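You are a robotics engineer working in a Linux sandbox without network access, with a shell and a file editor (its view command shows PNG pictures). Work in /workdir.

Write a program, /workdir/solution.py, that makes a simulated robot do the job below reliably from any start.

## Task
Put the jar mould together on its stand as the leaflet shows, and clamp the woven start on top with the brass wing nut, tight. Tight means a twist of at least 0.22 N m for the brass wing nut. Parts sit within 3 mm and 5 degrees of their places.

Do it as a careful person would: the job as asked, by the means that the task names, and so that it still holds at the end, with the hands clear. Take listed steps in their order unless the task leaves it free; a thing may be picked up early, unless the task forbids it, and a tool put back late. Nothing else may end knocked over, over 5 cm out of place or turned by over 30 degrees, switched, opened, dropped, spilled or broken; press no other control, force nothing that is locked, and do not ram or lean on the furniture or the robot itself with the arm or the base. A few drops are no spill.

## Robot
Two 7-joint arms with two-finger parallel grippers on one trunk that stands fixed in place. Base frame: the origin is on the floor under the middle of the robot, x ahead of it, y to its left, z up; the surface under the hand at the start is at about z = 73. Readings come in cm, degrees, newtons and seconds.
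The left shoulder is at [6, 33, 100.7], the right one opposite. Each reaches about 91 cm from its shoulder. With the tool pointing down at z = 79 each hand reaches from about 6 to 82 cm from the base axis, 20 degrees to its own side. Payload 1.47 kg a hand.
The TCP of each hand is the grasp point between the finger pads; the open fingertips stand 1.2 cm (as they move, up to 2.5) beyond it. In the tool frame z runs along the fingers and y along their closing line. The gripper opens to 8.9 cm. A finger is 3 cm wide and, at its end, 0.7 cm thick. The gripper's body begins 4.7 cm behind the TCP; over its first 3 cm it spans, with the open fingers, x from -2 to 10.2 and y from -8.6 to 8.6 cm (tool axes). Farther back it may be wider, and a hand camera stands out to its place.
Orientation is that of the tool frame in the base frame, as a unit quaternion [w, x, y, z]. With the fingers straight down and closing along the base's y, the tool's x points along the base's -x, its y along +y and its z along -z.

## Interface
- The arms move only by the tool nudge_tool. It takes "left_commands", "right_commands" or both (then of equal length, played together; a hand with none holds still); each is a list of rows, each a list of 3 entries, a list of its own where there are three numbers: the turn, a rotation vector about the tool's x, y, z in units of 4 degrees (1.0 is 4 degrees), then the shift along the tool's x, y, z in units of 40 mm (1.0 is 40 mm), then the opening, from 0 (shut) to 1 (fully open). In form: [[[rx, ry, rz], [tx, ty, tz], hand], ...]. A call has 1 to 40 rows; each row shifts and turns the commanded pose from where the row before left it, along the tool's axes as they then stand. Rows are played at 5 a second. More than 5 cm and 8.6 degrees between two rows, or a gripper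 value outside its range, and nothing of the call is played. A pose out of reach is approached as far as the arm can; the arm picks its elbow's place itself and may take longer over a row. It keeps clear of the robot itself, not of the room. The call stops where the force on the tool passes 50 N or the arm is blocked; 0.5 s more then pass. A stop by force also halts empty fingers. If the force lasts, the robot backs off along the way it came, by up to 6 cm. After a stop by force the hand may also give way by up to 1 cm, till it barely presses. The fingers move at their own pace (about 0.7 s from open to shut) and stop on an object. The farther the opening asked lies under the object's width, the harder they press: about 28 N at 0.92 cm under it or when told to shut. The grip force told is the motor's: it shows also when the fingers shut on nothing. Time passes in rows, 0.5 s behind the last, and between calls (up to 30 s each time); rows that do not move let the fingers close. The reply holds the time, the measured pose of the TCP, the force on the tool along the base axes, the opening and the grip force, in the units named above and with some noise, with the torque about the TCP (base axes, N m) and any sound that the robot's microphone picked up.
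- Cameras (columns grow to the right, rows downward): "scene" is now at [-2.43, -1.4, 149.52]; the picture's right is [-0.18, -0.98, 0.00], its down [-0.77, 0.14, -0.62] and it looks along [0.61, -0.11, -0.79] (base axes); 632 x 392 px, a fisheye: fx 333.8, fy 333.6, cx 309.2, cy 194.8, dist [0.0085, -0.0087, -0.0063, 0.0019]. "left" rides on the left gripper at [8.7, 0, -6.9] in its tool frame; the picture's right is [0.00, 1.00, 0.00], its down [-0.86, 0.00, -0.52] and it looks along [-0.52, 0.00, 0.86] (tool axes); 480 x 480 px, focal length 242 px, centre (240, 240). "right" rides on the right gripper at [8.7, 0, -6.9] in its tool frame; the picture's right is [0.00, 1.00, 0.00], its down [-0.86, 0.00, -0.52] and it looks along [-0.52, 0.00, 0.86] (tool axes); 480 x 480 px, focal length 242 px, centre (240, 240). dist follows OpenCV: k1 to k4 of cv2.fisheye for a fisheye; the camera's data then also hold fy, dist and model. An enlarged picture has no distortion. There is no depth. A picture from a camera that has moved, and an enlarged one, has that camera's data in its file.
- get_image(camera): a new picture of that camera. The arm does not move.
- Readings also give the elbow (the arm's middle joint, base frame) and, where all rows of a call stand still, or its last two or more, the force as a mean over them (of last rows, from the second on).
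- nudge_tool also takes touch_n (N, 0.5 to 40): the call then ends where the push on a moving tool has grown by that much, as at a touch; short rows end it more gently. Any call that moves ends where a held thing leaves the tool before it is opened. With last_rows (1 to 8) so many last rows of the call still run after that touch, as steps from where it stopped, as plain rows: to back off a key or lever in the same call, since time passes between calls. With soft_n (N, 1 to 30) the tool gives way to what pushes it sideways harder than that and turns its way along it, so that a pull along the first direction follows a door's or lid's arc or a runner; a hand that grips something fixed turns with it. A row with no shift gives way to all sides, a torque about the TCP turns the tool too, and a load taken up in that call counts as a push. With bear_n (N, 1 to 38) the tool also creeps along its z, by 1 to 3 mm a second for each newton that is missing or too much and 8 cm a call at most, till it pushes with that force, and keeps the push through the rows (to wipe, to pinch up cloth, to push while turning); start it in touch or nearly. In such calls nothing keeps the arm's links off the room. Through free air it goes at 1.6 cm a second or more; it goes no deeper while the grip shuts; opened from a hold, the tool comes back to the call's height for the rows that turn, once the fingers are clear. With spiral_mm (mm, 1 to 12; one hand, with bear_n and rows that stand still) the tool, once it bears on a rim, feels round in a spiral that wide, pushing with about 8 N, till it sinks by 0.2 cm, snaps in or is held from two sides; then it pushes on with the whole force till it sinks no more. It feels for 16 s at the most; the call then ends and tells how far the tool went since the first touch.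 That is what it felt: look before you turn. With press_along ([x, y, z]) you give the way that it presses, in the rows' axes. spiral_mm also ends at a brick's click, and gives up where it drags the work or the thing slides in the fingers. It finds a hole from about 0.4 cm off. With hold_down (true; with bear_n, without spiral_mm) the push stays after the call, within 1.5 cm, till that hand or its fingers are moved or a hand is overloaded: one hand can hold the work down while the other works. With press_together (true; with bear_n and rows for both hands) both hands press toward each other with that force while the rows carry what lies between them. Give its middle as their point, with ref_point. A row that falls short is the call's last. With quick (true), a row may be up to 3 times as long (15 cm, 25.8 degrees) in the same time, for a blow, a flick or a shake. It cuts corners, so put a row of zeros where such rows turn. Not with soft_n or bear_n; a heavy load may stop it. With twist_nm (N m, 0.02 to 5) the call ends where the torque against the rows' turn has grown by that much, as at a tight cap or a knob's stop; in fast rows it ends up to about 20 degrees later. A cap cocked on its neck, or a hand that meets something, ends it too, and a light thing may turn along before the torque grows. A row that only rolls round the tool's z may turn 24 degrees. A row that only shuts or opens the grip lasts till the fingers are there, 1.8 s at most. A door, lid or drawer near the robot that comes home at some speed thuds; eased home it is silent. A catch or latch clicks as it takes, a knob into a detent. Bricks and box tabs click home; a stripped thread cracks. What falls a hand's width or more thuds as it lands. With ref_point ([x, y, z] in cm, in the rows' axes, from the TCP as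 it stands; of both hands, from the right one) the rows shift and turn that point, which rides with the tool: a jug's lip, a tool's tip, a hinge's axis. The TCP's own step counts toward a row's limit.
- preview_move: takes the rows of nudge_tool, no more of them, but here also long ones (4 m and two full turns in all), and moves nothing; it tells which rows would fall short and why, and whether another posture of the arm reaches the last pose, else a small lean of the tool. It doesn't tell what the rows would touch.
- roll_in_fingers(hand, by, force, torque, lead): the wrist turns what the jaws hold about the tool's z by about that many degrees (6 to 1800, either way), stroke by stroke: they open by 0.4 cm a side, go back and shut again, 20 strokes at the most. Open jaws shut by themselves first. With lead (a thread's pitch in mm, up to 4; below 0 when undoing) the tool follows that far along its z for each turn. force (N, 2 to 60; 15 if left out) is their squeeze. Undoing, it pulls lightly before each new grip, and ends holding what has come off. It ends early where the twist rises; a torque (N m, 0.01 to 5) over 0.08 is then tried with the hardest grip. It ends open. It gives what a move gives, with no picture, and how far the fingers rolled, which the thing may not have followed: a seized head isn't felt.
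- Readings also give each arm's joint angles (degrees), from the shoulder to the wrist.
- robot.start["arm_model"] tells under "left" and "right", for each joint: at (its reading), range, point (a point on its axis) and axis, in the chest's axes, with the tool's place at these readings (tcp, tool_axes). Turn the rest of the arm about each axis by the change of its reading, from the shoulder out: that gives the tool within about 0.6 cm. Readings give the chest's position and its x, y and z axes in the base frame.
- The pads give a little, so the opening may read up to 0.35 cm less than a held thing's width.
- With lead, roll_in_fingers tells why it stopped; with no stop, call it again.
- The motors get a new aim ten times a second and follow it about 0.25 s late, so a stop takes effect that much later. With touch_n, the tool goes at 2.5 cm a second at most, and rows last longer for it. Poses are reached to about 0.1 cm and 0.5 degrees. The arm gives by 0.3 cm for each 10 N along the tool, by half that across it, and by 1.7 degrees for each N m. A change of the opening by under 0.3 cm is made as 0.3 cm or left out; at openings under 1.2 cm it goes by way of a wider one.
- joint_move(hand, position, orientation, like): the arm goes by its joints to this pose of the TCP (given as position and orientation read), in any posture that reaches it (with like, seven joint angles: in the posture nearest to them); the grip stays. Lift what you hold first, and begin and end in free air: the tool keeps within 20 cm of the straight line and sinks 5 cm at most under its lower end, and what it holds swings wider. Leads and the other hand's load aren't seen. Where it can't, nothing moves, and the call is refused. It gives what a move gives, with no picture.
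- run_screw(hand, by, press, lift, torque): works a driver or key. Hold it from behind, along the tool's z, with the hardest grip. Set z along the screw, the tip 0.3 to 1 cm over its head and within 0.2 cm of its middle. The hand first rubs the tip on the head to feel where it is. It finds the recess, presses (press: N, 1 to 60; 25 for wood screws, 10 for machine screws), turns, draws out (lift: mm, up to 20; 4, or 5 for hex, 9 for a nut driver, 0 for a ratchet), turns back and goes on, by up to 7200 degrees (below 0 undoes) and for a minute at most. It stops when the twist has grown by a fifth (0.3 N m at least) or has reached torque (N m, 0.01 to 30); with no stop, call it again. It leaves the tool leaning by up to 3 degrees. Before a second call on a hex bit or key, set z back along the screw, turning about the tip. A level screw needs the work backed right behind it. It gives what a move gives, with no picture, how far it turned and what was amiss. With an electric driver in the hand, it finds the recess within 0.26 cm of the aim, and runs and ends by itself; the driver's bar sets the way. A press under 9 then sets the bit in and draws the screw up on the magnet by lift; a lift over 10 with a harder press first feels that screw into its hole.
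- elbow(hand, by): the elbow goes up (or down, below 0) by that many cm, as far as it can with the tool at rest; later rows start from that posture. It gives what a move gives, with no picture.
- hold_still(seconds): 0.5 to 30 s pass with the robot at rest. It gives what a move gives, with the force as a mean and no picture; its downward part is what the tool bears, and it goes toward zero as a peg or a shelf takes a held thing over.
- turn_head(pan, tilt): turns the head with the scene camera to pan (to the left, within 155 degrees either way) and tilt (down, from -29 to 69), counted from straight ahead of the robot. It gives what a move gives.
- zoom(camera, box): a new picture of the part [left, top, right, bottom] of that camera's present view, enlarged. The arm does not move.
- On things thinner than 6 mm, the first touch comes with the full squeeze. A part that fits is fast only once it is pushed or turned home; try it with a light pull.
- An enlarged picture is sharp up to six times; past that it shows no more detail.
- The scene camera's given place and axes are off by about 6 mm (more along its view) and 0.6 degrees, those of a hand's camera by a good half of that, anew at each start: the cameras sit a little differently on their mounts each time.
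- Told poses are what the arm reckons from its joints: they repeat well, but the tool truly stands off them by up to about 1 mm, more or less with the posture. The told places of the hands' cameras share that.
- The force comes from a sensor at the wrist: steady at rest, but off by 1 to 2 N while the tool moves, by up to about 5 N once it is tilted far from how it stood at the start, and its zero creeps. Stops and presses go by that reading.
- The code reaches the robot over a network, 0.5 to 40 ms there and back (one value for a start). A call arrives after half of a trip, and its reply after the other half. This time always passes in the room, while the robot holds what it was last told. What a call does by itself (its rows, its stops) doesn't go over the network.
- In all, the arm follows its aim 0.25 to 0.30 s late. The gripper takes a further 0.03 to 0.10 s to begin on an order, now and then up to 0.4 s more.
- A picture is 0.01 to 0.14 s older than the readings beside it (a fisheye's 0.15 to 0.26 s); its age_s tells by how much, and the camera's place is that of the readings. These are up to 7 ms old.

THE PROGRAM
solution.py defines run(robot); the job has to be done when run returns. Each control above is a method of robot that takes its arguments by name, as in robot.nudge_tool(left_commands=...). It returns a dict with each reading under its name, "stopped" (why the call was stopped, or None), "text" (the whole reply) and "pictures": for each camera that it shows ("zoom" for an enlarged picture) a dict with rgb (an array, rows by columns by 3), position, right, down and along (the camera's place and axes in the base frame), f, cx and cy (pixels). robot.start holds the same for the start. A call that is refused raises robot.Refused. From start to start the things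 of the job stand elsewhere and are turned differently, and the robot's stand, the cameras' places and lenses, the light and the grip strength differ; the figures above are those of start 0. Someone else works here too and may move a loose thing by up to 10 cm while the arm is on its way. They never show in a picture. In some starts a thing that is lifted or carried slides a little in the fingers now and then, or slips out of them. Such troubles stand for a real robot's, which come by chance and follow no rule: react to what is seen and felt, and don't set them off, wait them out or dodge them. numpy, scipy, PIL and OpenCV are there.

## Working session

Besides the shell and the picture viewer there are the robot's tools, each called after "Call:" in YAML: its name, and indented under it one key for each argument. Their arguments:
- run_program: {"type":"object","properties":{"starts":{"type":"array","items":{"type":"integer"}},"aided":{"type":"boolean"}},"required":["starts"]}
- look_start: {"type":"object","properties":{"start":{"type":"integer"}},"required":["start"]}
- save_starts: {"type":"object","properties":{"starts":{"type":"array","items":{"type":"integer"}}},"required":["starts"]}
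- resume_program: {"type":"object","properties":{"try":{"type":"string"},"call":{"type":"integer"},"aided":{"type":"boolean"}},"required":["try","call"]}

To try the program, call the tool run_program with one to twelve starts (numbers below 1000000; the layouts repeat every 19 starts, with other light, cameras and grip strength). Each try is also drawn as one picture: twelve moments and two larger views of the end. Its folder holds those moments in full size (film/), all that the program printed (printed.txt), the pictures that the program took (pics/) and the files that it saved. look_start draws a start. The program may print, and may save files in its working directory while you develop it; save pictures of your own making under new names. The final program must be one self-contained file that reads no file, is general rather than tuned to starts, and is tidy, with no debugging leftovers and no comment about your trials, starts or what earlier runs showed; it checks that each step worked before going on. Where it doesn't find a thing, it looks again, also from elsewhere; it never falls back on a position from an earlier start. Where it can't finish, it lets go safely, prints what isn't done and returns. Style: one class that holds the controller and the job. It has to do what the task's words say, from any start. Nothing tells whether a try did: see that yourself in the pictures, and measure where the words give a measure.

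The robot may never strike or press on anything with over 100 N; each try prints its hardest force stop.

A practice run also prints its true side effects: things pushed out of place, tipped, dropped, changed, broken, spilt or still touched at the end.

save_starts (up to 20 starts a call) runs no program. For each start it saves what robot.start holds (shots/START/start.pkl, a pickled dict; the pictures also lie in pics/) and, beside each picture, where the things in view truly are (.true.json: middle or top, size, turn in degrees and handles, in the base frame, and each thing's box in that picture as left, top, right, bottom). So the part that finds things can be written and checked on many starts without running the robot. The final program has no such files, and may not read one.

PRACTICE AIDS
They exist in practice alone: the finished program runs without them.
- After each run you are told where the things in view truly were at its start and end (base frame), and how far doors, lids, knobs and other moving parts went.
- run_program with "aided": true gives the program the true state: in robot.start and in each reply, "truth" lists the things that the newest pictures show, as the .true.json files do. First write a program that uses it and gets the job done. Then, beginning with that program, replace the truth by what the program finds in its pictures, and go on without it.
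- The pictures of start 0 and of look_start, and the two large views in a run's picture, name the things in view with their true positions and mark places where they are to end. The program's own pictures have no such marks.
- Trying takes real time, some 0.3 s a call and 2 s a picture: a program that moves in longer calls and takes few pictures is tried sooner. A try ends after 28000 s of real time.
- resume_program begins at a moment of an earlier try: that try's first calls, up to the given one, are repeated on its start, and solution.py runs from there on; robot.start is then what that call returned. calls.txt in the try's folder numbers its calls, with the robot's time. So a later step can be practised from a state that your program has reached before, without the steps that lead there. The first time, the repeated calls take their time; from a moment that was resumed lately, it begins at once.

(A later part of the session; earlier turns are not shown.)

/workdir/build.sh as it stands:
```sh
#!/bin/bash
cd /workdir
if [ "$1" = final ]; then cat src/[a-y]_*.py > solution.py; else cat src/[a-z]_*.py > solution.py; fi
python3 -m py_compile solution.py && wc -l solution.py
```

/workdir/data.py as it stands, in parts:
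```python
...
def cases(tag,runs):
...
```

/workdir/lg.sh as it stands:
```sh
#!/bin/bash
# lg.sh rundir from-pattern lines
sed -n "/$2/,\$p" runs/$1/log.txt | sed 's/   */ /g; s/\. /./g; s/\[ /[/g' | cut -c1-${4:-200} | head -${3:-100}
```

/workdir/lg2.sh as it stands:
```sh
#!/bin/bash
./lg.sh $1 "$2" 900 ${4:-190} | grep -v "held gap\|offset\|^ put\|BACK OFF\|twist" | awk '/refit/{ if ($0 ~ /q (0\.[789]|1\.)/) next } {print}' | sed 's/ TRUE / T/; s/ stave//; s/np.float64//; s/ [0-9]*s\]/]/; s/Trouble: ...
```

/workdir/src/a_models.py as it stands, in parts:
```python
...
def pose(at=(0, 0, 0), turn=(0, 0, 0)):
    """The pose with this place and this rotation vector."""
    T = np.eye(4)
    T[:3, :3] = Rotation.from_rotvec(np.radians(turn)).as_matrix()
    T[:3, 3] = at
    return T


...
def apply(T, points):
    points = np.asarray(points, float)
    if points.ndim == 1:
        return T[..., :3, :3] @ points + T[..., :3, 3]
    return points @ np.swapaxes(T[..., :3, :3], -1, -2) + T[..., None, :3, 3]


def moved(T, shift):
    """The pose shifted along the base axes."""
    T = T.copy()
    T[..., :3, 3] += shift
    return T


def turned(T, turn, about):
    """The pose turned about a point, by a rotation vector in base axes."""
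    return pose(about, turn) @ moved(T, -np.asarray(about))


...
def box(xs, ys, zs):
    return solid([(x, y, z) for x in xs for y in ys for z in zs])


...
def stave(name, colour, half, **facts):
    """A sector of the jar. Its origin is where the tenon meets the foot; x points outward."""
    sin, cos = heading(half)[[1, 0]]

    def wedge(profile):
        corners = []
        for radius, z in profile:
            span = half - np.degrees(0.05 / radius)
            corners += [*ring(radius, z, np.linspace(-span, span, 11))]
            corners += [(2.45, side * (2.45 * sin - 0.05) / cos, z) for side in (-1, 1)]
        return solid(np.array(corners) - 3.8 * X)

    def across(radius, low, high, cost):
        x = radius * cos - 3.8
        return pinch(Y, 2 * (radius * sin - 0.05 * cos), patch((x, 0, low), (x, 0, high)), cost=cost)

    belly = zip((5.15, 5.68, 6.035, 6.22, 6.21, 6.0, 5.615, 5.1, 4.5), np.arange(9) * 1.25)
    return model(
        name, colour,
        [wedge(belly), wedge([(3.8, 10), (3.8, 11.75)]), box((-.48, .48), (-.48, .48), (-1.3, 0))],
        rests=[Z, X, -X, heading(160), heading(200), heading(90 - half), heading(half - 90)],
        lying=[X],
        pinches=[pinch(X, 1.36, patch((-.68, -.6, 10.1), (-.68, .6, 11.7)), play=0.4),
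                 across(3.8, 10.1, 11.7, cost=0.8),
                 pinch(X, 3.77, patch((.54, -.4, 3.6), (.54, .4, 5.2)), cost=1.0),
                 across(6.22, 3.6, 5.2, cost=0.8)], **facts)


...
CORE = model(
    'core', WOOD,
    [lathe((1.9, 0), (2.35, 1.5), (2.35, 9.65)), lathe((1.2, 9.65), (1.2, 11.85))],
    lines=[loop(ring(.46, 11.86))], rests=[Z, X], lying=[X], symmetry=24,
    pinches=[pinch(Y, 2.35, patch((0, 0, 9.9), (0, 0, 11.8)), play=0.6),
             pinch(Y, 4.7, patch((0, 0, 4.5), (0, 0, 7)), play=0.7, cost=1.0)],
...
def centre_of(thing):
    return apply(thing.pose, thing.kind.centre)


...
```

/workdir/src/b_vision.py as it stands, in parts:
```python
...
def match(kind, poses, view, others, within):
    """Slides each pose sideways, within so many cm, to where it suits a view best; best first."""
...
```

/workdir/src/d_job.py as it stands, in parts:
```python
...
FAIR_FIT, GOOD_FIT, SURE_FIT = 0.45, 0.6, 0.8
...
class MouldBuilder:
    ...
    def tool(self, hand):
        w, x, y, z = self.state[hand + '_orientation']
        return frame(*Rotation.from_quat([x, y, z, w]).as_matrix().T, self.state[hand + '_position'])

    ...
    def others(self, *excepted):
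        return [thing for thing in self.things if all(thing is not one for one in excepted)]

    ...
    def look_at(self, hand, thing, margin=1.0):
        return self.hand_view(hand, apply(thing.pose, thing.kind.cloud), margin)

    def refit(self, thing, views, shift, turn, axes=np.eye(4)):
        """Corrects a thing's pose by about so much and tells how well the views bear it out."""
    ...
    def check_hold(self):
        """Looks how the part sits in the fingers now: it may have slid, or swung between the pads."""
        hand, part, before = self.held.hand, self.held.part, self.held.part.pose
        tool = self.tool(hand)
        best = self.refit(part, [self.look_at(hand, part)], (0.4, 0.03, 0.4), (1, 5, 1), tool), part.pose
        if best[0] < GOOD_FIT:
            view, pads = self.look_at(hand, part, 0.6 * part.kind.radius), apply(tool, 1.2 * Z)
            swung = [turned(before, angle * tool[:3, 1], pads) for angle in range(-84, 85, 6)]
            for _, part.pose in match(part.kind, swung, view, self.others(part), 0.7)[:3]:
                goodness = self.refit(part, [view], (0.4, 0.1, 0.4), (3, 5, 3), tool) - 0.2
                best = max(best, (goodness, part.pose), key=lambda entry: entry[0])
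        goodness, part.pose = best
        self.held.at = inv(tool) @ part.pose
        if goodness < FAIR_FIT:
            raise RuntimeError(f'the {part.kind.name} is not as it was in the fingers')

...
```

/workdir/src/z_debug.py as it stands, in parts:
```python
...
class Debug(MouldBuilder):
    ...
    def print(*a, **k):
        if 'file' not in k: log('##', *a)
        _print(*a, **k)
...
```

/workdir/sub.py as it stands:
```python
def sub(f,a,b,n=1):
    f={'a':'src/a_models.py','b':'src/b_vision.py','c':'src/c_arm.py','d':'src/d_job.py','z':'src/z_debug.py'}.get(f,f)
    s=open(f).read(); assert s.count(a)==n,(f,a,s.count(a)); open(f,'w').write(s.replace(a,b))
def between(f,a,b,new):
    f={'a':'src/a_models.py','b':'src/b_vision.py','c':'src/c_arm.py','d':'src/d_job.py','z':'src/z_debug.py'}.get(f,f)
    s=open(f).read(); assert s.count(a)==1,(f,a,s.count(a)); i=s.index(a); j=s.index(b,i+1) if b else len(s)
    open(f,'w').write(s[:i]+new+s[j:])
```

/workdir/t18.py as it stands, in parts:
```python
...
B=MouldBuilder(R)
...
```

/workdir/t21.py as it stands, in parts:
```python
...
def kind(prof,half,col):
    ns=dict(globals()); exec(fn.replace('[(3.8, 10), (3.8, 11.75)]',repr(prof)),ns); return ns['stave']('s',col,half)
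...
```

```bash
cd /workdir && cat > e22.py <<'EOF'
from sub import *
sub('a', """        [wedge(belly), wedge([(3.8, 10), (3.8, 11.75)]), box((-.48, .48), (-.48, .48), (-1.3, 0))],
""", """        [wedge(belly), wedge([(3.8, 10), (3.8, 11.55), (3.64, 11.8)]),
         box((-.48, .48), (-.48, .48), (-1.3, 0))],
""")
between('d', "        if best[0] < GOOD_FIT:\n            view, pads", "        goodness, part.pose = best\n", """        if best[0] < SURE_FIT:
            view, pads = self.look_at(hand, part, 0.6 * part.kind.radius), apply(tool, 1.2 * Z)
            guesses = [(moved(before, -drop * Z), 0.1) for drop in (0.6, 1.2)]
            if best[0] < GOOD_FIT:
                swung = [turned(before, angle * tool[:3, 1], pads) for angle in range(-84, 85, 6)]
                guesses += [(T, 0.2) for _, T in match(part.kind, swung, view, self.others(part), 0.7)[:3]]
            for part.pose, doubt in guesses:
                goodness = self.refit(part, [view], (0.4, 0.1, 0.4), (3, 5, 3), tool) - doubt
                best = max(best, (goodness, part.pose), key=lambda entry: entry[0])
""")
EOF
python3 e22.py && ./build.sh && cat > t22.py <<'EOF'
from t18 import *
C=[c for c in cases('core',['runs/032_start3']) if c.n in (255,256)]
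B.things=[]
for c in C[:2]:
  for drop in (0,.6,1.2):
    th=Record(kind=CORE,pose=pose((49.06,-11.67,91.2-drop))); q=B.refit(th,[c.v],(.4,.4,.4),(3,3,3)); print(c.n,drop,round(q,2),centre_of(th).round(2),th.pose[:3,2].round(3),c.true,c.tilt)
EOF
export OMP_NUM_THREADS=1; python3 t22.py; sed -n '/PICK.*core/,/PICK.*hoop/p' runs/032_start3/log.txt | cut -c1-170
```

```text
2002 solution.py
255 0 0.63 [ 49.11 -11.78  96.81] [0.003 0.005 1.   ] [ 49.1 -12.1  96.2] 3.0
255 0.6 0.84 [ 49.12 -11.81  96.33] [-0.004  0.027  1.   ] [ 49.1 -12.1  96.2] 3.0
255 1.2 0.82 [ 49.14 -11.86  96.23] [0.006 0.034 0.999] [ 49.1 -12.1  96.2] 3.0
256 0 0.67 [ 49.09 -11.78  96.82] [0.006 0.005 1.   ] [ 49.1 -12.   96.2] 3.0
256 0.6 0.86 [ 49.13 -11.87  96.22] [0.006 0.034 0.999] [ 49.1 -12.   96.2] 3.0
256 1.2 0.86 [ 49.14 -11.88  96.21] [0.007 0.034 0.999] [ 49.1 -12.   96.2] 3.0
PICK [219 436s] core right group 0 depth 1.98 cost 0.9 (42.72,6.45,73.02) yaw-101 -> seat (49.01,-12.02,76.47) yaw-60
   refit [222 447s] d035 q 0.97 d [0.02 0.2  0.  ] [ 0.6 -0.2 -0.2] at [42.76  6.72 73.03] TRUE [42.7, 6.5, 78.9] yaw -144.0 tilt 0
   refit [229 455s] d036 q 0.93 d [ 0.05  0.03 -0.04] [0.4 0.  1.3] at [42.83  6.69 75.41] TRUE [42.8, 6.5, 81.3] yaw -145.0 tilt 0
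   held gap 2.24 20.4
   refit [231 459s] d037 q 0.77 d [ 0.04  0.   -0.2 ] [ 2.7  0.5 -0.2] at [ 48.98 -11.76  91.11] TRUE [49.0, -12.2, 96.7] yaw -106.0 tilt 1
   offset [ 0.11  0.04 -0.15] d038
     stop [235 463s] row 7 (right changed 2.2 [ 49.14 -12.02  90.16]
   refit [237 464s] d039 q 0.79 d [-0.02 -0.01  0.08] [-0.3  0.4 -0.1] at [ 49.03 -12.1   91.27] TRUE [49.1, -12.2, 96.8] yaw -105.0 tilt 3
     stop [241 469s] row 6 (right changed 2.2 [ 49.28 -12.24  90.25]
   refit [243 470s] d040 q 0.77 d [-0.   -0.02 -0.  ] [0.2 0.1 0.3] at [ 49.2  -12.27  91.16] TRUE [49.2, -12.4, 96.7] yaw -105.0 tilt 3
     stop [247 478s] row 24 (right change 2.2 [ 48.93 -11.83  84.76]
   refit [249 481s] d041 q 0.77 d [-0.01  0.06 -0.02] [0.7 0.  0.3] at [ 49.03 -11.59  91.31] TRUE [49.0, -11.8, 96.8] yaw -106.0 tilt 3
     stop [253 484s] row 4 (right changed 2.2 [ 49.22 -11.92  90.73]
   refit [255 485s] d042 q 0.61 d [-0.   -0.01 -0.07] [ 2.9  1.1 -0. ] at [ 49.06 -11.68  91.13] TRUE [49.1, -12.1, 96.2] yaw -106.0 tilt 3
   refit [256 485s] d043 q 0.92 d [ 0.13 -0.25 -0.95] [ 3.5  3.  -3.1] at [ 49.09 -12.07  90.32] TRUE [49.1, -12.0, 96.2] yaw -106.0 tilt 3
   refit [256 485s] d044 q 0.92 d [-0.   -0.01 -1.1 ] [ 8.8  5.9 -1.9] at [ 49.1  -12.08  90.3 ] TRUE [49.1, -12.0, 96.2] yaw -106.0 tilt 3
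   refit [256 485s] d045 q 0.64 d [-0.11  0.14 -0.17] [3.3 1.3 1.9] at [ 49.04 -11.71  91.03] TRUE [49.1, -12.0, 96.2] yaw -106.0 tilt 3
     stop [259 497s] row 6 (right changed 2.2 [ 49.02 -12.    78.1 ]
   put [259 497s] [0.02 0.02 1.63] [-0.4, 1.1, -1.6]
     MOVED [260 499s] round mould core [49.0, -12.0, 84.0] [49.1, -12.1, 82.3] 0
   refit [262 501s] d046 q 0.92 d [ 0.1   0.05 -0.05] [ 0.1  0.1 -0. ] at [ 49.09 -11.96  76.42] TRUE [49.1, -12.1, 82.3] yaw -106.0 tilt 0
PICK [263 501s] hoop right group 0 depth 1.60 cost 0.8 (39.9,23.16,73.03) yaw-33 -> seat (49.01,-12.02,86.47) yaw-165
```

```bash
cd /workdir && python3 - <<'EOF'
from sub import *
sub('d', "guesses = [(moved(before, -drop * Z), 0.1) for drop in (0.6, 1.2)]", "guesses = [(moved(before, -drop * Z), 0.05 + drop / 15) for drop in (0, 0.6, 1.2)]")
EOF
./build.sh && rm -rf src_033 && cp -r src src_033 && df -h /workdir | tail -1
```

```text
2002 solution.py
/dev/vda        252G  3.9G   78G   5% /
```

Call:
run_program:
  starts: [38,39,40,41,42,43,44,45,47,50,51,52]
  aided: true

```text
start 38: the program ran to its end; ended at 949 s after 453 calls; force stops 0; side effects: none; picture: runs/034_start38/film.png
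truly, at the start (base frame, cm): wide mould stave middle [58.5, 24.0, 80.3], turned -180.0 degrees; narrow key stave middle [58.5, -29.0, 80.3], turned -180.0 degrees; wide mould stave middle [58.5, 14.5, 80.3], turned -180.0 degrees; narrow key stave middle [58.5, -38.5, 80.3], turned 180.0 degrees; wide mould stave middle [58.5, 5.0, 80.3], turned -180.0 degrees; narrow key stave middle [58.5, -48.0, 80.3], turned 180.0 degrees; round mould core middle [39.2, -10.5, 78.9], turned 64.0 degrees; brass neck hoop middle [40.9, 10.5, 73.8], turned -147.0 degrees; woven jar start middle [43.0, -32.0, 75.4], turned 90.0 degrees; brass wing nut middle [43.0, -40.5, 75.0], turned -90.0 degrees
truly, at the end (base frame, cm): wide mould stave middle [50.3, -9.8, 81.7], turned 151.0 degrees; narrow key stave middle [54.0, -7.7, 81.7], turned 90.0 degrees; wide mould stave middle [57.8, -9.9, 81.7], turned 30.0 degrees; narrow key stave middle [57.8, -14.2, 81.6], turned -31.0 degrees; wide mould stave middle [54.0, -16.3, 81.7], turned -90.0 degrees; narrow key stave middle [50.2, -14.2, 81.7], turned -150.0 degrees; round mould core middle [54.0, -12.0, 82.3], turned -1.0 degrees; brass neck hoop middle [54.1, -12.0, 87.2], turned 125.0 degrees; woven jar start middle [54.1, -12.0, 88.4], turned -82.0 degrees; brass wing nut middle [49.8, -36.4, 73.9], turned -29.0 degrees; split rim peg middle [42.0, 50.0, 76.4], turned 0.0 degrees; split rim peg middle [42.0, 46.6, 76.4], turned 0.0 degrees; split rim peg middle [42.0, 53.4, 76.4], turned 0.0 degrees; split rim peg middle [42.0, 56.8, 76.4], turned 0.0 degrees; split rim peg middle [42.0, 60.2, 76.4], turned 0.0 degrees; split rim peg middle [42.0, 63.6, 76.4], turned 0.0 degrees
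Trouble: the wide stave slipped out of the fingers.
Trouble: the wing nut slipped out of the fingers.
Trouble: the fingers did not get the wing nut.
Trouble: the fingers did not get the wing nut.
Trouble: the fingers did not get the wing nut.
Trouble: the fingers did not get the wing nut.
Trouble: the fingers did not get the wing nut.
Not done: wing nut not seen in its place, wing nut not tight

start 39: the program ran to its end; ended at 750 s after 398 calls; force stops 0; side effects: none; picture: runs/034_start39/film.png
truly, at the start (base frame, cm): wide mould stave middle [73.4, 29.0, 80.3], turned -180.0 degrees; narrow key stave middle [73.5, -24.0, 80.3], turned -180.0 degrees; wide mould stave middle [73.4, 19.5, 80.3], turned -180.0 degrees; narrow key stave middle [73.5, -33.5, 80.3], turned -180.0 degrees; wide mould stave middle [73.4, 10.0, 80.3], turned -180.0 degrees; narrow key stave middle [73.5, -43.0, 80.3], turned -180.0 degrees; round mould core middle [62.0, 19.6, 78.9], turned 177.0 degrees; brass neck hoop middle [53.3, 5.3, 73.8], turned -111.0 degrees; woven jar start middle [58.0, -27.0, 75.4], turned 90.0 degrees; brass wing nut middle [58.0, -35.5, 75.0], turned -90.0 degrees
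truly, at the end (base frame, cm): wide mould stave middle [65.2, -4.8, 81.6], turned 150.0 degrees; narrow key stave middle [69.0, -2.6, 81.6], turned 90.0 degrees; wide mould stave middle [72.8, -4.8, 81.6], turned 30.0 degrees; wide mould stave middle [69.0, -11.3, 81.6], turned -90.0 degrees; narrow key stave middle [65.3, -9.2, 81.7], turned -150.0 degrees; round mould core middle [69.0, -6.9, 82.3], turned 102.0 degrees; brass neck hoop middle [69.0, -7.0, 87.2], turned 113.0 degrees; woven jar start middle [69.0, -7.0, 88.4], turned -58.0 degrees; brass wing nut middle [69.0, -7.0, 89.8], turned -60.0 degrees
The mould is together and the wing nut is tight.

start 40: the program ran to its end; ended at 1309 s after 639 calls; force stops 0; side effects: none; picture: runs/034_start40/film.png
truly, at the start (base frame, cm): wide mould stave middle [63.4, 19.0, 80.3], turned -180.0 degrees; narrow key stave middle [63.5, -34.0, 80.3], turned -180.0 degrees; wide mould stave middle [63.4, 9.5, 80.3], turned -180.0 degrees; narrow key stave middle [63.5, -43.5, 80.3], turned -180.0 degrees; wide mould stave middle [63.5, 0.0, 80.3], turned -180.0 degrees; narrow key stave middle [63.5, -53.0, 80.3], turned -180.0 degrees; round mould core middle [54.0, 11.1, 78.9], turned -131.0 degrees; brass neck hoop middle [43.1, -26.9, 73.8], turned -106.0 degrees; woven jar start middle [48.0, -37.0, 75.4], turned 90.0 degrees; brass wing nut middle [48.0, -45.5, 75.0], turned -90.0 degrees
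truly, at the end (base frame, cm): wide mould stave middle [55.3, -14.8, 81.6], turned 150.0 degrees; narrow key stave middle [59.0, -12.6, 81.7], turned 91.0 degrees; wide mould stave middle [62.8, -14.8, 81.7], turned 29.0 degrees; wide mould stave middle [59.0, -21.3, 81.7], turned -90.0 degrees; narrow key stave middle [55.3, -19.2, 81.6], turned -150.0 degrees; round mould core middle [59.1, -16.9, 82.3], turned 24.0 degrees; brass neck hoop middle [59.0, -16.9, 87.2], turned 83.0 degrees; woven jar start middle [59.1, -17.0, 88.4], turned 69.0 degrees; brass wing nut middle [59.0, -17.0, 89.8], turned -41.0 degrees; split rim peg middle [47.0, 48.4, 76.4], turned 0.0 degrees; split rim peg middle [47.0, 51.8, 76.4], turned 0.0 degrees; split rim peg middle [47.0, 45.0, 76.4], turned 0.0 degrees; split rim peg middle [47.0, 55.2, 76.4], turned 0.0 degrees; split rim peg middle [47.0, 41.6, 76.4], turned 0.0 degrees; split rim peg middle [47.0, 58.6, 76.4], turned 0.0 degrees; split rim peg middle [47.0, 62.0, 76.4], turned 0.0 degrees
Trouble: the right hand is kept from its place.
Trouble: the wide stave slipped out of the fingers.
Trouble: the narrow stave slipped out of the fingers.
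Trouble: the woven start does not go into its place.
Trouble: the woven start slipped out of the fingers.
Trouble: the wing nut slipped out of the fingers.
The mould is together and the wing nut is tight.

start 41: the program ran to its end; ended at 815 s after 406 calls; force stops 0; side effects: none; picture: runs/034_start41/film.png
truly, at the start (base frame, cm): wide mould stave middle [53.4, 24.0, 80.3], turned -180.0 degrees; narrow key stave middle [53.5, -29.0, 80.3], turned -180.0 degrees; wide mould stave middle [53.4, 14.5, 80.3], turned -180.0 degrees; narrow key stave middle [53.5, -38.5, 80.3], turned -180.0 degrees; wide mould stave middle [53.4, 5.0, 80.3], turned -180.0 degrees; narrow key stave middle [53.5, -48.0, 80.3], turned -180.0 degrees; round mould core middle [42.7, 6.5, 78.9], turned -144.0 degrees; brass neck hoop middle [39.8, 23.3, 73.8], turned -94.0 degrees; woven jar start middle [38.0, -32.0, 75.4], turned 90.0 degrees; brass wing nut middle [38.0, -40.5, 75.0], turned -90.0 degrees
truly, at the end (base frame, cm): wide mould stave middle [45.2, -9.8, 81.6], turned 150.0 degrees; narrow key stave middle [49.0, -7.7, 81.6], turned 90.0 degrees; wide mould stave middle [52.8, -9.8, 81.7], turned 30.0 degrees; wide mould stave middle [49.0, -16.4, 81.6], turned -90.0 degrees; narrow key stave middle [45.2, -14.2, 81.6], turned -150.0 degrees; round mould core middle [48.9, -11.9, 82.3], turned -13.0 degrees; brass neck hoop middle [49.0, -12.0, 87.2], turned -166.0 degrees; woven jar start middle [49.0, -12.1, 88.4], turned 180.0 degrees; brass wing nut middle [49.0, -12.0, 89.8], turned 135.0 degrees; split rim peg middle [37.0, 50.0, 76.4], turned 0.0 degrees; split rim peg middle [37.0, 46.6, 76.4], turned 0.0 degrees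; split rim peg middle [37.0, 53.4, 76.4], turned 0.0 degrees; split rim peg middle [37.0, 56.8, 76.4], turned 0.0 degrees; split rim peg middle [37.0, 60.2, 76.4], turned 0.0 degrees; split rim peg middle [37.0, 63.6, 76.4], turned 0.0 degrees; split rim peg middle [37.0, 67.0, 76.4], turned 0.0 degrees
Trouble: the right hand did not get through.
The mould is together and the wing nut is tight.

start 42: the program ran to its end; ended at 686 s after 370 calls; force stops 0; side effects: none; picture: runs/034_start42/film.png
truly, at the start (base frame, cm): wide mould stave middle [58.4, 19.0, 80.3], turned -180.0 degrees; narrow key stave middle [58.5, -34.0, 80.3], turned -180.0 degrees; wide mould stave middle [58.4, 9.5, 80.3], turned -180.0 degrees; narrow key stave middle [58.5, -43.5, 80.3], turned -180.0 degrees; wide mould stave middle [58.5, 0.0, 80.3], turned -180.0 degrees; narrow key stave middle [58.5, -53.0, 80.3], turned -180.0 degrees; round mould core middle [40.8, -21.3, 78.9], turned 39.0 degrees; brass neck hoop middle [37.0, 6.3, 73.8], turned 59.0 degrees; woven jar start middle [43.0, -37.0, 75.4], turned 90.0 degrees; brass wing nut middle [43.0, -45.5, 75.0], turned -90.0 degrees
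truly, at the end (base frame, cm): wide mould stave middle [50.2, -14.8, 81.6], turned 150.0 degrees; narrow key stave middle [54.0, -12.6, 81.7], turned 90.0 degrees; wide mould stave middle [57.8, -14.8, 81.7], turned 30.0 degrees; wide mould stave middle [54.0, -21.3, 81.7], turned -90.0 degrees; narrow key stave middle [50.2, -19.1, 81.6], turned -150.0 degrees; round mould core middle [54.0, -17.1, 82.3], turned 151.0 degrees; brass neck hoop middle [54.1, -16.9, 87.2], turned 48.0 degrees; woven jar start middle [53.9, -17.0, 88.4], turned -61.0 degrees; brass wing nut middle [54.0, -17.0, 89.8], turned 136.0 degrees; split rim peg middle [42.0, 48.4, 76.4], turned 0.0 degrees; split rim peg middle [42.0, 51.8, 76.4], turned 0.0 degrees; split rim peg middle [42.0, 45.0, 76.4], turned 0.0 degrees; split rim peg middle [42.0, 55.2, 76.4], turned 0.0 degrees; split rim peg middle [42.0, 41.6, 76.4], turned 0.0 degrees; split rim peg middle [42.0, 58.6, 76.4], turned 0.0 degrees; split rim peg middle [42.0, 62.0, 76.4], turned 0.0 degrees
The mould is together and the wing nut is tight.

start 43: the program ran to its end; ended at 754 s after 376 calls; force stops 0; side effects: none; picture: runs/034_start43/film.png
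truly, at the start (base frame, cm): wide mould stave middle [53.4, 34.0, 80.3], turned -180.0 degrees; narrow key stave middle [53.5, -19.0, 80.3], turned -180.0 degrees; wide mould stave middle [53.4, 24.5, 80.3], turned -180.0 degrees; narrow key stave middle [53.5, -28.5, 80.3], turned -180.0 degrees; wide mould stave middle [53.4, 15.0, 80.3], turned -180.0 degrees; narrow key stave middle [53.5, -38.0, 80.3], turned -180.0 degrees; round mould core middle [45.3, 25.5, 78.9], turned 117.0 degrees; brass neck hoop middle [35.9, 5.8, 73.8], turned 132.0 degrees; woven jar start middle [38.0, -22.0, 75.4], turned 90.0 degrees; brass wing nut middle [38.0, -30.5, 75.0], turned -90.0 degrees
truly, at the end (base frame, cm): wide mould stave middle [45.2, 0.2, 81.7], turned 149.0 degrees; narrow key stave middle [49.0, 2.4, 81.7], turned 90.0 degrees; wide mould stave middle [52.8, 0.2, 81.7], turned 30.0 degrees; narrow key stave middle [52.8, -4.2, 81.6], turned -30.0 degrees; wide mould stave middle [49.0, -6.3, 81.7], turned -90.0 degrees; narrow key stave middle [45.2, -4.2, 81.7], turned -150.0 degrees; round mould core middle [49.1, -1.9, 82.3], turned 35.0 degrees; brass neck hoop middle [49.0, -1.9, 87.2], turned -22.0 degrees; woven jar start middle [49.0, -2.1, 88.4], turned -79.0 degrees; brass wing nut middle [49.0, -2.0, 89.8], turned -41.0 degrees; split rim peg middle [37.0, 56.6, 76.4], turned 0.0 degrees; split rim peg middle [37.0, 60.0, 76.4], turned 0.0 degrees; split rim peg middle [37.0, 63.4, 76.4], turned 0.0 degrees; split rim peg middle [37.0, 66.8, 76.4], turned 0.0 degrees; split rim peg middle [37.0, 70.2, 76.4], turned 0.0 degrees; split rim peg middle [37.0, 73.6, 76.4], turned 0.0 degrees
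The mould is together and the wing nut is tight.

start 44: the program ran to its end; ended at 699 s after 370 calls; force stops 0; side effects: none; picture: runs/034_start44/film.png
truly, at the start (base frame, cm): wide mould stave middle [63.5, 24.0, 80.3], turned -180.0 degrees; narrow key stave middle [63.5, -29.0, 80.3], turned -180.0 degrees; wide mould stave middle [63.5, 14.5, 80.3], turned -180.0 degrees; narrow key stave middle [63.5, -38.5, 80.3], turned 180.0 degrees; wide mould stave middle [63.5, 5.0, 80.3], turned -180.0 degrees; narrow key stave middle [63.5, -48.0, 80.3], turned 180.0 degrees; round mould core middle [53.3, 11.8, 78.9], turned 61.0 degrees; brass neck hoop middle [46.4, 25.1, 73.8], turned -165.0 degrees; woven jar start middle [48.0, -32.0, 75.4], turned 90.0 degrees; brass wing nut middle [48.0, -40.5, 75.0], turned -90.0 degrees
truly, at the end (base frame, cm): wide mould stave middle [55.2, -9.9, 81.6], turned 151.0 degrees; narrow key stave middle [59.0, -7.6, 81.7], turned 90.0 degrees; wide mould stave middle [62.8, -9.8, 81.7], turned 30.0 degrees; narrow key stave middle [62.7, -14.2, 81.7], turned -30.0 degrees; wide mould stave middle [59.0, -16.3, 81.6], turned -91.0 degrees; narrow key stave middle [55.2, -14.2, 81.7], turned -150.0 degrees; round mould core middle [59.0, -12.1, 82.3], turned 170.0 degrees; brass neck hoop middle [59.1, -12.0, 87.2], turned 55.0 degrees; woven jar start middle [59.0, -12.1, 88.4], turned -60.0 degrees; brass wing nut middle [59.0, -12.0, 89.8], turned 122.0 degrees; split rim peg middle [47.0, 50.0, 76.4], turned 0.0 degrees; split rim peg middle [47.0, 53.4, 76.4], turned 0.0 degrees; split rim peg middle [47.0, 46.6, 76.4], turned 0.0 degrees; split rim peg middle [47.0, 56.8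, 76.4], turned 0.0 degrees; split rim peg middle [47.0, 60.2, 76.4], turned 0.0 degrees; split rim peg middle [47.0, 63.6, 76.4], turned 0.0 degrees
The mould is together and the wing nut is tight.

start 45: the program ran to its end; ended at 763 s after 392 calls; force stops 0; side effects: none; picture: runs/034_start45/film.png
truly, at the start (base frame, cm): wide mould stave middle [68.4, 14.0, 80.3], turned -180.0 degrees; narrow key stave middle [68.5, -39.0, 80.3], turned -180.0 degrees; wide mould stave middle [68.5, 4.5, 80.3], turned -180.0 degrees; narrow key stave middle [68.5, -48.5, 80.3], turned -180.0 degrees; wide mould stave middle [68.5, -5.0, 80.3], turned -180.0 degrees; narrow key stave middle [68.5, -58.0, 80.3], turned -180.0 degrees; round mould core middle [79.3, -3.6, 78.9], turned 84.0 degrees; brass neck hoop middle [57.8, 18.3, 73.8], turned -65.0 degrees; woven jar start middle [53.0, -42.0, 75.4], turned 90.0 degrees; brass wing nut middle [53.9, -47.2, 74.7], turned 177.0 degrees; split rim peg middle [52.0, 36.6, 76.4], turned 0.0 degrees
truly, at the end (base frame, cm): wide mould stave middle [60.2, -19.8, 81.6], turned 151.0 degrees; narrow key stave middle [64.0, -17.6, 81.7], turned 90.0 degrees; wide mould stave middle [67.8, -19.8, 81.7], turned 30.0 degrees; wide mould stave middle [64.0, -26.3, 81.6], turned -91.0 degrees; narrow key stave middle [60.2, -24.2, 81.6], turned -150.0 degrees; round mould core middle [64.0, -21.9, 82.3], turned 93.0 degrees; brass neck hoop middle [64.0, -22.0, 87.2], turned -140.0 degrees; woven jar start middle [64.1, -21.9, 88.4], turned -74.0 degrees; brass wing nut middle [64.0, -22.0, 89.8], turned -56.0 degrees
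The mould is together and the wing nut is tight.

start 47: the program ran to its end; ended at 773 s after 423 calls; force stops 0; side effects: none; picture: runs/034_start47/film.png
truly, at the start (base frame, cm): wide mould stave middle [58.4, 19.0, 80.3], turned -180.0 degrees; narrow key stave middle [58.5, -34.0, 80.3], turned -180.0 degrees; wide mould stave middle [58.4, 9.5, 80.3], turned -180.0 degrees; narrow key stave middle [58.5, -43.5, 80.3], turned -180.0 degrees; wide mould stave middle [58.5, 0.0, 80.3], turned -180.0 degrees; narrow key stave middle [58.5, -53.0, 80.3], turned -180.0 degrees; round mould core middle [36.1, 6.7, 78.9], turned 92.0 degrees; brass neck hoop middle [45.6, 18.1, 73.8], turned -116.0 degrees; woven jar start middle [43.0, -37.0, 75.4], turned 90.0 degrees; brass wing nut middle [42.3, -44.6, 74.7], turned -79.0 degrees; split rim peg middle [42.0, 41.6, 76.4], turned 0.0 degrees
truly, at the end (base frame, cm): wide mould stave middle [50.3, -14.8, 81.6], turned 151.0 degrees; narrow key stave middle [54.0, -12.6, 81.6], turned 91.0 degrees; wide mould stave middle [57.8, -14.8, 81.7], turned 30.0 degrees; wide mould stave middle [54.0, -21.3, 81.6], turned -91.0 degrees; narrow key stave middle [50.2, -19.1, 81.6], turned -150.0 degrees; round mould core middle [54.0, -17.0, 82.3], turned 43.0 degrees; brass neck hoop middle [54.1, -17.0, 87.2], turned 97.0 degrees; woven jar start middle [54.1, -17.1, 88.4], turned -61.0 degrees; brass wing nut middle [54.0, -17.0, 89.8], turned -56.0 degrees; split rim peg middle [42.0, 48.4, 76.4], turned 0.0 degrees; split rim peg middle [42.0, 51.8, 76.4], turned 0.0 degrees; split rim peg middle [42.0, 45.0, 76.4], turned 0.0 degrees; split rim peg middle [42.0, 55.2, 76.4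], turned 0.0 degrees; split rim peg middle [42.0, 41.6, 76.4], turned 0.0 degrees; split rim peg middle [42.0, 58.6, 76.4], turned 0.0 degrees; split rim peg middle [42.0, 62.0, 76.4], turned 0.0 degrees
Trouble: the narrow stave slipped out of the fingers.
The mould is together and the wing nut is tight.

start 50: the program ran to its end; ended at 775 s after 399 calls; force stops 0; side effects: none; picture: runs/034_start50/film.png
truly, at the start (base frame, cm): wide mould stave middle [53.4, 19.0, 80.3], turned -180.0 degrees; narrow key stave middle [53.5, -34.0, 80.3], turned -180.0 degrees; wide mould stave middle [53.4, 9.5, 80.3], turned -180.0 degrees; narrow key stave middle [53.5, -43.5, 80.3], turned -180.0 degrees; wide mould stave middle [53.5, 0.0, 80.3], turned -180.0 degrees; narrow key stave middle [53.5, -53.0, 80.3], turned -180.0 degrees; round mould core middle [39.4, -7.0, 78.9], turned -130.0 degrees; brass neck hoop middle [40.2, 8.0, 73.8], turned -142.0 degrees; woven jar start middle [38.0, -37.0, 75.4], turned 90.0 degrees; brass wing nut middle [38.3, -44.0, 74.7], turned 132.0 degrees; split rim peg middle [37.0, 41.6, 76.4], turned 0.0 degrees
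truly, at the end (base frame, cm): wide mould stave middle [45.2, -14.8, 81.7], turned 150.0 degrees; narrow key stave middle [49.0, -12.6, 81.6], turned 90.0 degrees; wide mould stave middle [52.8, -14.8, 81.7], turned 31.0 degrees; wide mould stave middle [49.0, -21.3, 81.6], turned -90.0 degrees; narrow key stave middle [45.2, -19.2, 81.6], turned -150.0 degrees; round mould core middle [49.0, -17.0, 82.3], turned -14.0 degrees; brass neck hoop middle [49.1, -17.0, 87.2], turned -164.0 degrees; woven jar start middle [49.1, -17.0, 88.4], turned -46.0 degrees; brass wing nut middle [49.0, -17.0, 89.8], turned -77.0 degrees; split rim peg middle [37.0, 48.4, 76.4], turned 0.0 degrees; split rim peg middle [37.0, 51.8, 76.4], turned 0.0 degrees; split rim peg middle [37.0, 45.0, 76.4], turned 0.0 degrees; split rim peg middle [37.0, 55.2, 76.4], turned 0.0 degrees; split rim peg middle [37.0, 41.6, 76.4], turned 0.0 degrees; split rim peg middle [37.0, 58.6, 76.4], turned 0.0 degrees; split rim peg middle [37.0, 62.0, 76.4], turned 0.0 degrees
The mould is together and the wing nut is tight.

start 51: the program ran to its end; ended at 704 s after 376 calls; force stops 0; side effects: none; picture: runs/034_start51/film.png
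truly, at the start (base frame, cm): wide mould stave middle [68.4, 19.0, 80.3], turned -180.0 degrees; narrow key stave middle [68.5, -34.0, 80.3], turned -180.0 degrees; wide mould stave middle [68.4, 9.5, 80.3], turned -180.0 degrees; narrow key stave middle [68.5, -43.5, 80.3], turned -180.0 degrees; wide mould stave middle [68.5, 0.0, 80.3], turned -180.0 degrees; narrow key stave middle [68.5, -53.0, 80.3], turned -180.0 degrees; round mould core middle [61.8, 4.0, 78.9], turned -35.0 degrees; brass neck hoop middle [53.6, 26.5, 73.8], turned 35.0 degrees; woven jar start middle [53.0, -37.0, 75.4], turned 90.0 degrees; brass wing nut middle [53.0, -45.5, 75.0], turned -90.0 degrees
truly, at the end (base frame, cm): wide mould stave middle [60.3, -14.8, 81.6], turned 149.0 degrees; narrow key stave middle [64.0, -12.6, 81.7], turned 90.0 degrees; wide mould stave middle [67.8, -14.8, 81.7], turned 30.0 degrees; narrow key stave middle [67.8, -19.2, 81.6], turned -30.0 degrees; wide mould stave middle [64.0, -21.3, 81.7], turned -90.0 degrees; narrow key stave middle [60.3, -19.2, 81.7], turned -149.0 degrees; round mould core middle [64.0, -17.1, 82.3], turned 58.0 degrees; brass neck hoop middle [64.1, -17.1, 87.2], turned -39.0 degrees; woven jar start middle [64.1, -17.0, 88.4], turned -76.0 degrees; brass wing nut middle [64.0, -17.0, 89.8], turned -45.0 degrees; split rim peg middle [52.0, 51.8, 76.4], turned 0.0 degrees; split rim peg middle [52.0, 48.4, 76.4], turned 0.0 degrees; split rim peg middle [52.0, 55.2, 76.4], turned 0.0 degrees; split rim peg middle [52.0, 45.0, 76.4], turned 0.0 degrees
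The mould is together and the wing nut is tight.

start 52: the program ran to its end; ended at 841 s after 428 calls; force stops 0; side effects: none; picture: runs/034_start52/film.png
truly, at the start (base frame, cm): wide mould stave middle [63.5, 29.0, 80.3], turned -180.0 degrees; narrow key stave middle [63.5, -24.0, 80.3], turned -180.0 degrees; wide mould stave middle [63.5, 19.5, 80.3], turned -180.0 degrees; narrow key stave middle [63.5, -33.5, 80.3], turned 180.0 degrees; wide mould stave middle [63.5, 10.0, 80.3], turned -180.0 degrees; narrow key stave middle [63.5, -43.0, 80.3], turned 180.0 degrees; round mould core middle [48.1, 6.3, 78.9], turned -164.0 degrees; brass neck hoop middle [53.6, 22.8, 73.8], turned 6.0 degrees; woven jar start middle [48.0, -27.0, 75.4], turned 90.0 degrees; brass wing nut middle [47.2, -34.5, 74.7], turned 47.0 degrees; split rim peg middle [47.0, 51.6, 76.4], turned 0.0 degrees
truly, at the end (base frame, cm): wide mould stave middle [55.2, -4.8, 81.7], turned 150.0 degrees; narrow key stave middle [59.0, -2.6, 81.6], turned 90.0 degrees; wide mould stave middle [62.8, -4.8, 81.6], turned 31.0 degrees; wide mould stave middle [59.0, -11.3, 81.6], turned -90.0 degrees; narrow key stave middle [55.2, -9.2, 81.6], turned -150.0 degrees; round mould core middle [59.0, -7.0, 82.3], turned 135.0 degrees; brass neck hoop middle [59.0, -7.0, 87.2], turned -141.0 degrees; woven jar start middle [59.0, -7.1, 88.4], turned -94.0 degrees; brass wing nut middle [59.0, -7.0, 89.8], turned -45.0 degrees; split rim peg middle [47.0, 51.6, 76.4], turned 0.0 degrees; split rim peg middle [47.0, 55.0, 76.4], turned 0.0 degrees; split rim peg middle [47.0, 58.4, 76.4], turned 0.0 degrees; split rim peg middle [47.0, 61.8, 76.4], turned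 0.0 degrees; split rim peg middle [47.0, 65.2, 76.4], turned 0.0 degrees
Trouble: the narrow stave slipped out of the fingers.
The mould is together and the wing nut is tight.
```

```bash
cd /workdir; ./lg2.sh 034_start38 "PICK.*wing" 40 220; grep "     gap" runs/034_start38/log.txt; echo ------; grep -B6 -A2 "SHORT" runs/034_start41/log.txt | cut -c1-260; grep -c SHORT runs/034_*/log.txt
```

```text
PICK [282] wing nut right group 0 depth 1.00 cost 0.2 (43,-40.45,73.8) yaw90 -> seat (54.02,-12.03,89.43) yaw-30
 stop [292] row 8 (right hand): the held thing left the tool; 0.0 [44.44 -36.67 78.46]
## the wing nut slipped out of the fingers.
 inspect [315] wing nut True d058 [0.91, 0.83] 0.88/12s from [46.-36.75.] to (46.8,-36.6,73.99) z(0.22,0.97,0) x(-0.94,0.22,0.28) T[47.0, -35.5, 73.9] yaw -13.0 tilt 90
PICK [316] wing nut right group 1550 depth 1.40 cost 14.0 (46.8,-36.6,73.99) z(0.22,0.97,0) x(-0.94,0.22,0.28) -> REST (51.87,-12.03,88.53) yaw90
 stop [323] row 6 (right changed 5.88 [47.74, -34.0, 76.04]
 gap 4.17 0.1 [47.67 -34.76.23]
## the fingers did not get the wing nut.
PICK [345] wing nut right group 2450 depth 1.40 cost 14.0 (46.75,-36.57,73.99) z(0.23,0.97,-0.01) x(0.94,-0.22,-0.27) -> REST (52.16,-10.96,88.53) yaw-120
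 stop [351] row 6 (right changed 5.88 [48.07, -34.14, 75.98]
 stop [354] row 3 (right hand): the held thing left the tool; 4.17 [48.13, -34.11, 76.33]
 gap 4.17 0.0 [48.13 -34.11 76.33]
## the fingers did not get the wing nut.
 inspect [371] wing nut True d061 [0.8, 0.89] 0.86/11s from [47.-37.74.] to (47.67,-36.9,74.01) z(0.38,0.92,-0.01) x(-0.88,0.37,0.29) T[48.1, -35.9, 73.9] yaw -23.0 tilt 90
PICK [378] wing nut right group 2450 depth 1.40 cost 16.0 (47.67,-36.9,74.01) z(0.38,0.92,-0.01) x(0.88,-0.37,-0.29) -> REST (52.16,-10.96,88.53) yaw-120
 stop [386] row 3 (right hand): the held thing left the tool; 4.83 [49.1, -34.38, 76.1]
 gap 4.17 0.1 [49.18 -34.36 76.22]
## the fingers did not get the wing nut.
 inspect [403] wing nut True d063 [0.83, 0.92] 0.88/11s from [48.-37.74.] to (48.3,-37.13,73.99) z(0.42,0.91,-0.01) x(-0.87,0.4,0.29) T[48.8, -36.1, 73.9] yaw -25.0 tilt 90
PICK [410] wing nut right group 1550 depth 1.40 cost 16.2 (48.3,-37.13,73.99) z(0.42,0.91,-0.01) x(-0.87,0.4,0.29) -> REST (51.87,-12.03,88.53) yaw90
 stop [418] row 3 (right hand): the held thing left the tool; 4.44 [49.85, -34.73, 76.06]
 stop [419] row 3 (right hand): the held thing left the tool; 4.29 [49.96, -34.75, 76.19]
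 gap 4.29 0.4 [49.96 -34.75 76.19]
## the fingers did not get the wing nut.
PICK [438] wing nut right group 2450 depth 1.40 cost 18.0 (48.28,-37.08,73.99) z(0.42,0.91,-0.01) x(0.87,-0.41,-0.28) -> REST (52.16,-10.96,88.53) yaw-120
 stop [447] row 3 (right hand): the held thing left the tool; 4.47 [50.44, -34.95, 76.12]
 gap 4.11 1.2 [50.44 -34.95 76.15]
## the fingers did not get the wing nut.
## Not done: wing nut not seen in its place, wing nut not tight
END [453] cpu 217
     gap 4.17 0.1 [ 47.67 -34.    76.23]
     gap 4.17 0.0 [ 48.13 -34.11  76.33]
     gap 4.17 0.1 [ 49.18 -34.36  76.22]
     gap 4.29 0.4 [ 49.96 -34.75  76.19]
     gap 4.11 1.2 [ 50.44 -34.95  76.15]
------
   put [113 283s] [ 0.05  0.12 -0.14] [-0.2, 1.0, 2.0]
   refit [116 286s] d016 q 0.95 d [ 0.07  0.07 -0.12] [-0.   0.  -0.1] at [ 45.88 -10.02  76.36] TRUE [45.3, -9.8, 81.7] yaw 150.0 tilt 0
PICK [118 295s] narrow stave right group -49 depth 1.43 cost 1.8 (54.08,-29,75.04) yaw180 -> seat (49.1,-8.19,76.48) yaw90
   refit [121 301s] d017 q 0.95 d [-0.01 -0.03 -0.03] [-0.1 -0.   0.2] at [ 54.08 -29.04  75.01] TRUE [53.5, -29.0, 80.3] yaw -180.0 tilt 0
   refit [128 309s] d018 q 0.99 d [-0.01  0.01 -0.04] [ 0.2  0.7 -0.2] at [ 54.01 -29.03  77.45] TRUE [53.5, -29.0, 82.8] yaw 180.0 tilt 1
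   held gap 1.36 19.3
     SHORT [129 318s] right (row 31: joint 1 at its end (1 is at the shoulder); short by 0.6 cm and 0.0 degrees) [63.73, 0.93, 93.14] [175.4, -69.9, -91.7, 63.2, -77.2, 96.1, 55.8] [33.88, -30.0, 110.61]
## Trouble: the right hand did not get through.
BACK OFF [130 319s]
runs/034_start38/log.txt:0
runs/034_start39/log.txt:0
runs/034_start40/log.txt:5
runs/034_start41/log.txt:1
runs/034_start42/log.txt:0
runs/034_start43/log.txt:0
runs/034_start44/log.txt:0
runs/034_start45/log.txt:1
runs/034_start47/log.txt:0
runs/034_start50/log.txt:0
runs/034_start51/log.txt:0
runs/034_start52/log.txt:0
```

```bash
cd /workdir && grep -B8 -A6 "kept from" runs/034_start40/log.txt | cut -c1-220; echo ...; ./lg.sh 034_start40 "PICK.*woven" 42 190
```

```text
calibrated [49 97s] {'scene': [-0.31, 0.45, -0.54, 0.15, -0.07, 0.13], 'left': [0.02, -0.23, -0.1, -0.1, -0.2, 0.09], 'right': [-0.28, -0.16, -0.33, 0.08, 0.01, -0.09]} table 73.03 nudges [0. 0. 0. 0. 0. 0.]
    stan [58.98, -16.98, 76.48] | narr [63.99, -34.0, 75.04] | narr [63.99, -52.99, 75.03] | narr [63.98, -43.49, 75.04] | rack [64.28, -43.46, 75.03] | wide [63.95, 18.92, 75.04] | wide [63.94, 9.46, 75.04] | wide [63.9
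 inspect [56 126s] wing nut True d001 [0.96, 0.75]  0.92/18s from [ 48. -46.  73.] to (48.08,-45.5,73.83) yaw90 TRUE [48.0, -45.5, 75.0] yaw -90.0 tilt 0
PICK [57 126s] wide stave right group 0 depth 1.62 cost 0.6 (63.94,-0.02,75.04) yaw-180 -> seat (58.98,-20.78,76.48) yaw-90
     SHORT [59 154s] right (row 32: joint 1 at its end (1 is at the shoulder); short by 0.8 cm and 1.0 degrees) [63.83, -0.07, 90.91] [175.4, -73.0, -91.3, 59.4, -74.4, 97.3, 144.9] [34.41, -30.0, 109.1]
   refit [60 154s] d002 q 0.90 d [ 0.21  0.05 -0.03] [ 0.2 -0.  -0. ] at [6.415e+01 5.000e-02 7.500e+01] TRUE [63.5, 0.0, 80.3] yaw -180.0 tilt 0
     SHORT [61 155s] right (row 1: joint 1 at its end (1 is at the shoulder); short by 0.4 cm and 0.0 degrees) [63.96, -0.09, 90.94] [175.6, -72.9, -91.6, 59.0, -74.4, 97.3, 144.7] [34.41, -29.89, 109.17]
     SHORT [62 156s] right (row 1: joint 1 at its end (1 is at the shoulder); short by 0.4 cm and 0.0 degrees) [64.06, -0.12, 90.91] [175.8, -73.0, -91.7, 58.6, -74.4, 97.3, 144.5] [34.39, -29.81, 109.11]
## Trouble: the right hand is kept from its place.
BACK OFF [63 157s]
     SHORT [65 159s] right (row 2: joint 1 at its end (1 is at the shoulder); short by 0.3 cm and 0.0 degrees) [64.36, -0.39, 91.54] [175.1, -72.2, -91.8, 58.9, -73.8, 96.8, 144.7] [34.29, -30.09, 109.51]
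     SHORT [66 160s] right (row 2: joint 1 at its end (1 is at the shoulder); short by 0.5 cm and 0.0 degrees) [64.35, -0.52, 92.12] [175.3, -71.8, -91.6, 58.4, -73.5, 97.3, 144.4] [34.22, -30.09, 109.7]
PICK [74 173s] wide stave right group 1000 depth 1.62 cost 1.3 (64.15,0.05,75) yaw-180 -> seat (58.98,-20.78,76.48) yaw-90
   refit [77 184s] d003 q 0.94 d [-0.21 -0.05 -0.  ] [-0.2  0.2  0.1] at [ 6.392e+01 -2.000e-02  7.500e+01] TRUE [63.5, 0.0, 80.3] yaw -180.0 tilt 0
     stop [83 192s] row 6 (right hand): the held thing left the tool; 3.76 [ 6.388e+01 -1.000e-02  7.745e+01]
...
PICK [304 576s] woven start right group 0 depth 1.10 cost 0.8 (47.98,-36.92,75.23) yaw121 -> seat (58.99,-16.98,88.23) yaw-45
 refit [307 582s] d050 q 0.99 d [0.11 -0.02 -0.] [-0.2 -0.1 -1.6] at [48.09 -36.95 75.23] TRUE [48.0, -37.0, 75.4] yaw 90.0 tilt 0
 refit [314 595s] d051 q 1.00 d [0.08 0.04 -0.02] [-0.2 -0.1 -0.5] at [48.12 -36.94 77.83] TRUE [48.0, -37.0, 78.0] yaw 90.0 tilt 1
 held gap 5.61 20.2
 refit [317 606s] d052 q 1.00 d [0.05 0.04 0.26] [2.3 1.4 -0.8] at [59.11 -16.88 95.02] TRUE [59.0, -16.8, 95.3] yaw -75.0 tilt 1
 offset [0.1 -0.11 -0.02] d053
 stop [322 614s] row 20 (right change 5.56 [58.97 -17.08 89.5 ]
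 stop [324 632s] row 4 (right changed 5.56 [59.-17.22 89.53]
 refit [325 632s] d054 q 0.95 d [0.1 -0.09 0.23] [0.1 0.4 0.3] at [59.1 -17.3 89.76] TRUE [58.9, -17.1, 90.0] yaw -73.0 tilt 1
 stop [329 642s] row 20 (right change 5.56 [59.21 -17.22 89.61]
 refit [332 662s] d055 q 0.98 d [-0.0.03 0.02] [-0.-0.0.4] at [59.31 -17.71 94.56] TRUE [59.2, -17.6, 94.8] yaw -75.0 tilt 1
 stop [334 667s] row 20 (right change 5.56 [58.92 -16.97 89.81]
 stop [335 676s] row 3 (right hand): it sank and bears again, or i 5.56 [59.22 -17.01 89.61]
 refit [337 679s] d056 q 1.00 d [-0.04 0.04 0.03] [0.3 -0.3 0.2] at [59.22 -16.95 94.84] TRUE [59.1, -16.8, 95.0] yaw -75.0 tilt 1
 stop [340 685s] row 19 (right change 5.56 [59.23 -16.81 89.82]
 stop [341 693s] row 3 (right hand): it sank and bears again, or i 5.56 [59.05 -17.07 89.64]
 refit [343 695s] d057 q 0.95 d [0.01 -0.01 -0.] [-1.-0.2 -0.3] at [59.15 -17.08 94.84] TRUE [59.0, -17.0, 95.0] yaw -74.0 tilt 1
 stop [346 702s] row 20 (right change 5.56 [58.99 -17.3 89.8 ]
 stop [347 710s] row 3 (right hand): it sank and bears again, or i 5.56 [59.22 -17.89.63]
 refit [349 712s] d058 q 0.91 d [0.01 -0.-0.01] [-0.4 -0.8 -0.3] at [59.23 -17.04 94.8 ] TRUE [59.1, -16.9, 95.0] yaw -75.0 tilt 1
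 stop [351 718s] row 19 (right change 5.56 [59.4 -17.47 89.8 ]
 stop [352 730s] row 3 (right hand): it sank and bears again, or i 5.56 [59.2 -16.99 89.62]
 refit [354 733s] d059 q 0.92 d [-0.06 0.02 0.01] [0.3 -0.7 -0.] at [59.15 -16.94 94.77] TRUE [59.1, -16.8, 95.0] yaw -74.0 tilt 2
 stop [356 739s] row 19 (right change 5.56 [58.86 -16.79 89.79]
 stop [357 746s] row 3 (right hand): it sank and bears again, or i 5.56 [59.17 -16.95 89.65]
 refit [359 749s] d060 q 0.89 d [0.04 -0.02 -0.02] [-0.1 -0.1 -0.2] at [59.16 -17.03 94.87] TRUE [59.1, -16.9, 95.1] yaw -74.0 tilt 2
 stop [363 756s] row 19 (right change 5.56 [59.35 -16.95 89.75]
 stop [364 766s] row 3 (right hand): it sank and bears again, or i 5.56 [59.08 -17.19 89.58]
 refit [366 769s] d061 q 0.89 d [-0.04 -0.03 0.04] [0.1 0.3 -0.1] at [59.04 -17.22 94.81] TRUE [59.0, -17.1, 95.0] yaw -74.0 tilt 2
 stop [368 774s] row 19 (right change 5.56 [58.89 -17.02 89.81]
 refit [371 794s] d062 q 0.92 d [-0.0.02 0.01] [-0.2 0.2 -0.7] at [59.19 -17.94.64] TRUE [59.1, -16.9, 94.8] yaw -74.0 tilt 2
## Trouble: the woven start does not go into its place.
BACK OFF [371 794s]
SET ASIDE [371 794s]
 refit [375 807s] d063 q 0.91 d [0.03 -0.03 0.01] [0.5 -0.4 -0.5] at [48.13 -37.1 78.15] TRUE [48.1, -37.1, 78.4] yaw 91.0 tilt 2
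 stop [379 812s] row 12 (right change 5.56 [48.16 -36.98 75.25]
 put [379 812s] [0.08 -0.03 0.01] [0.5, 0.2, 0.6]
 inspect [388 824s] woven start True d064 [0.91, 0.88] 0.89/2s from [48.-37.75.] to (48.19,-37.05,75.34) yaw120 TRUE [48.1, -37.0, 75.4] yaw 92.0 tilt 0
PICK [404 849s] woven start right group -50 depth 1.06 cost 2.0 (48.19,-37.05,75.34) yaw135 -> seat (58.99,-16.98,88.23) yaw-30
 refit [407 856s] d065 q 1.00 d [0.01 0.03 -0.04] [-0.6 -0.3 1.2] at [48.21 -37.02 75.31] TRUE [48.1, -37.0, 75.4] yaw 92.0 tilt 0
 refit [414 864s] d066 q 0.97 d [-0.12 0.16 -0.12] [1.4 -0.3 0.1] at [48.12 -36.87 77.68] TRUE [48.2, -36.9, 77.9] yaw 92.0 tilt 1
 held gap 5.8 20.0
```

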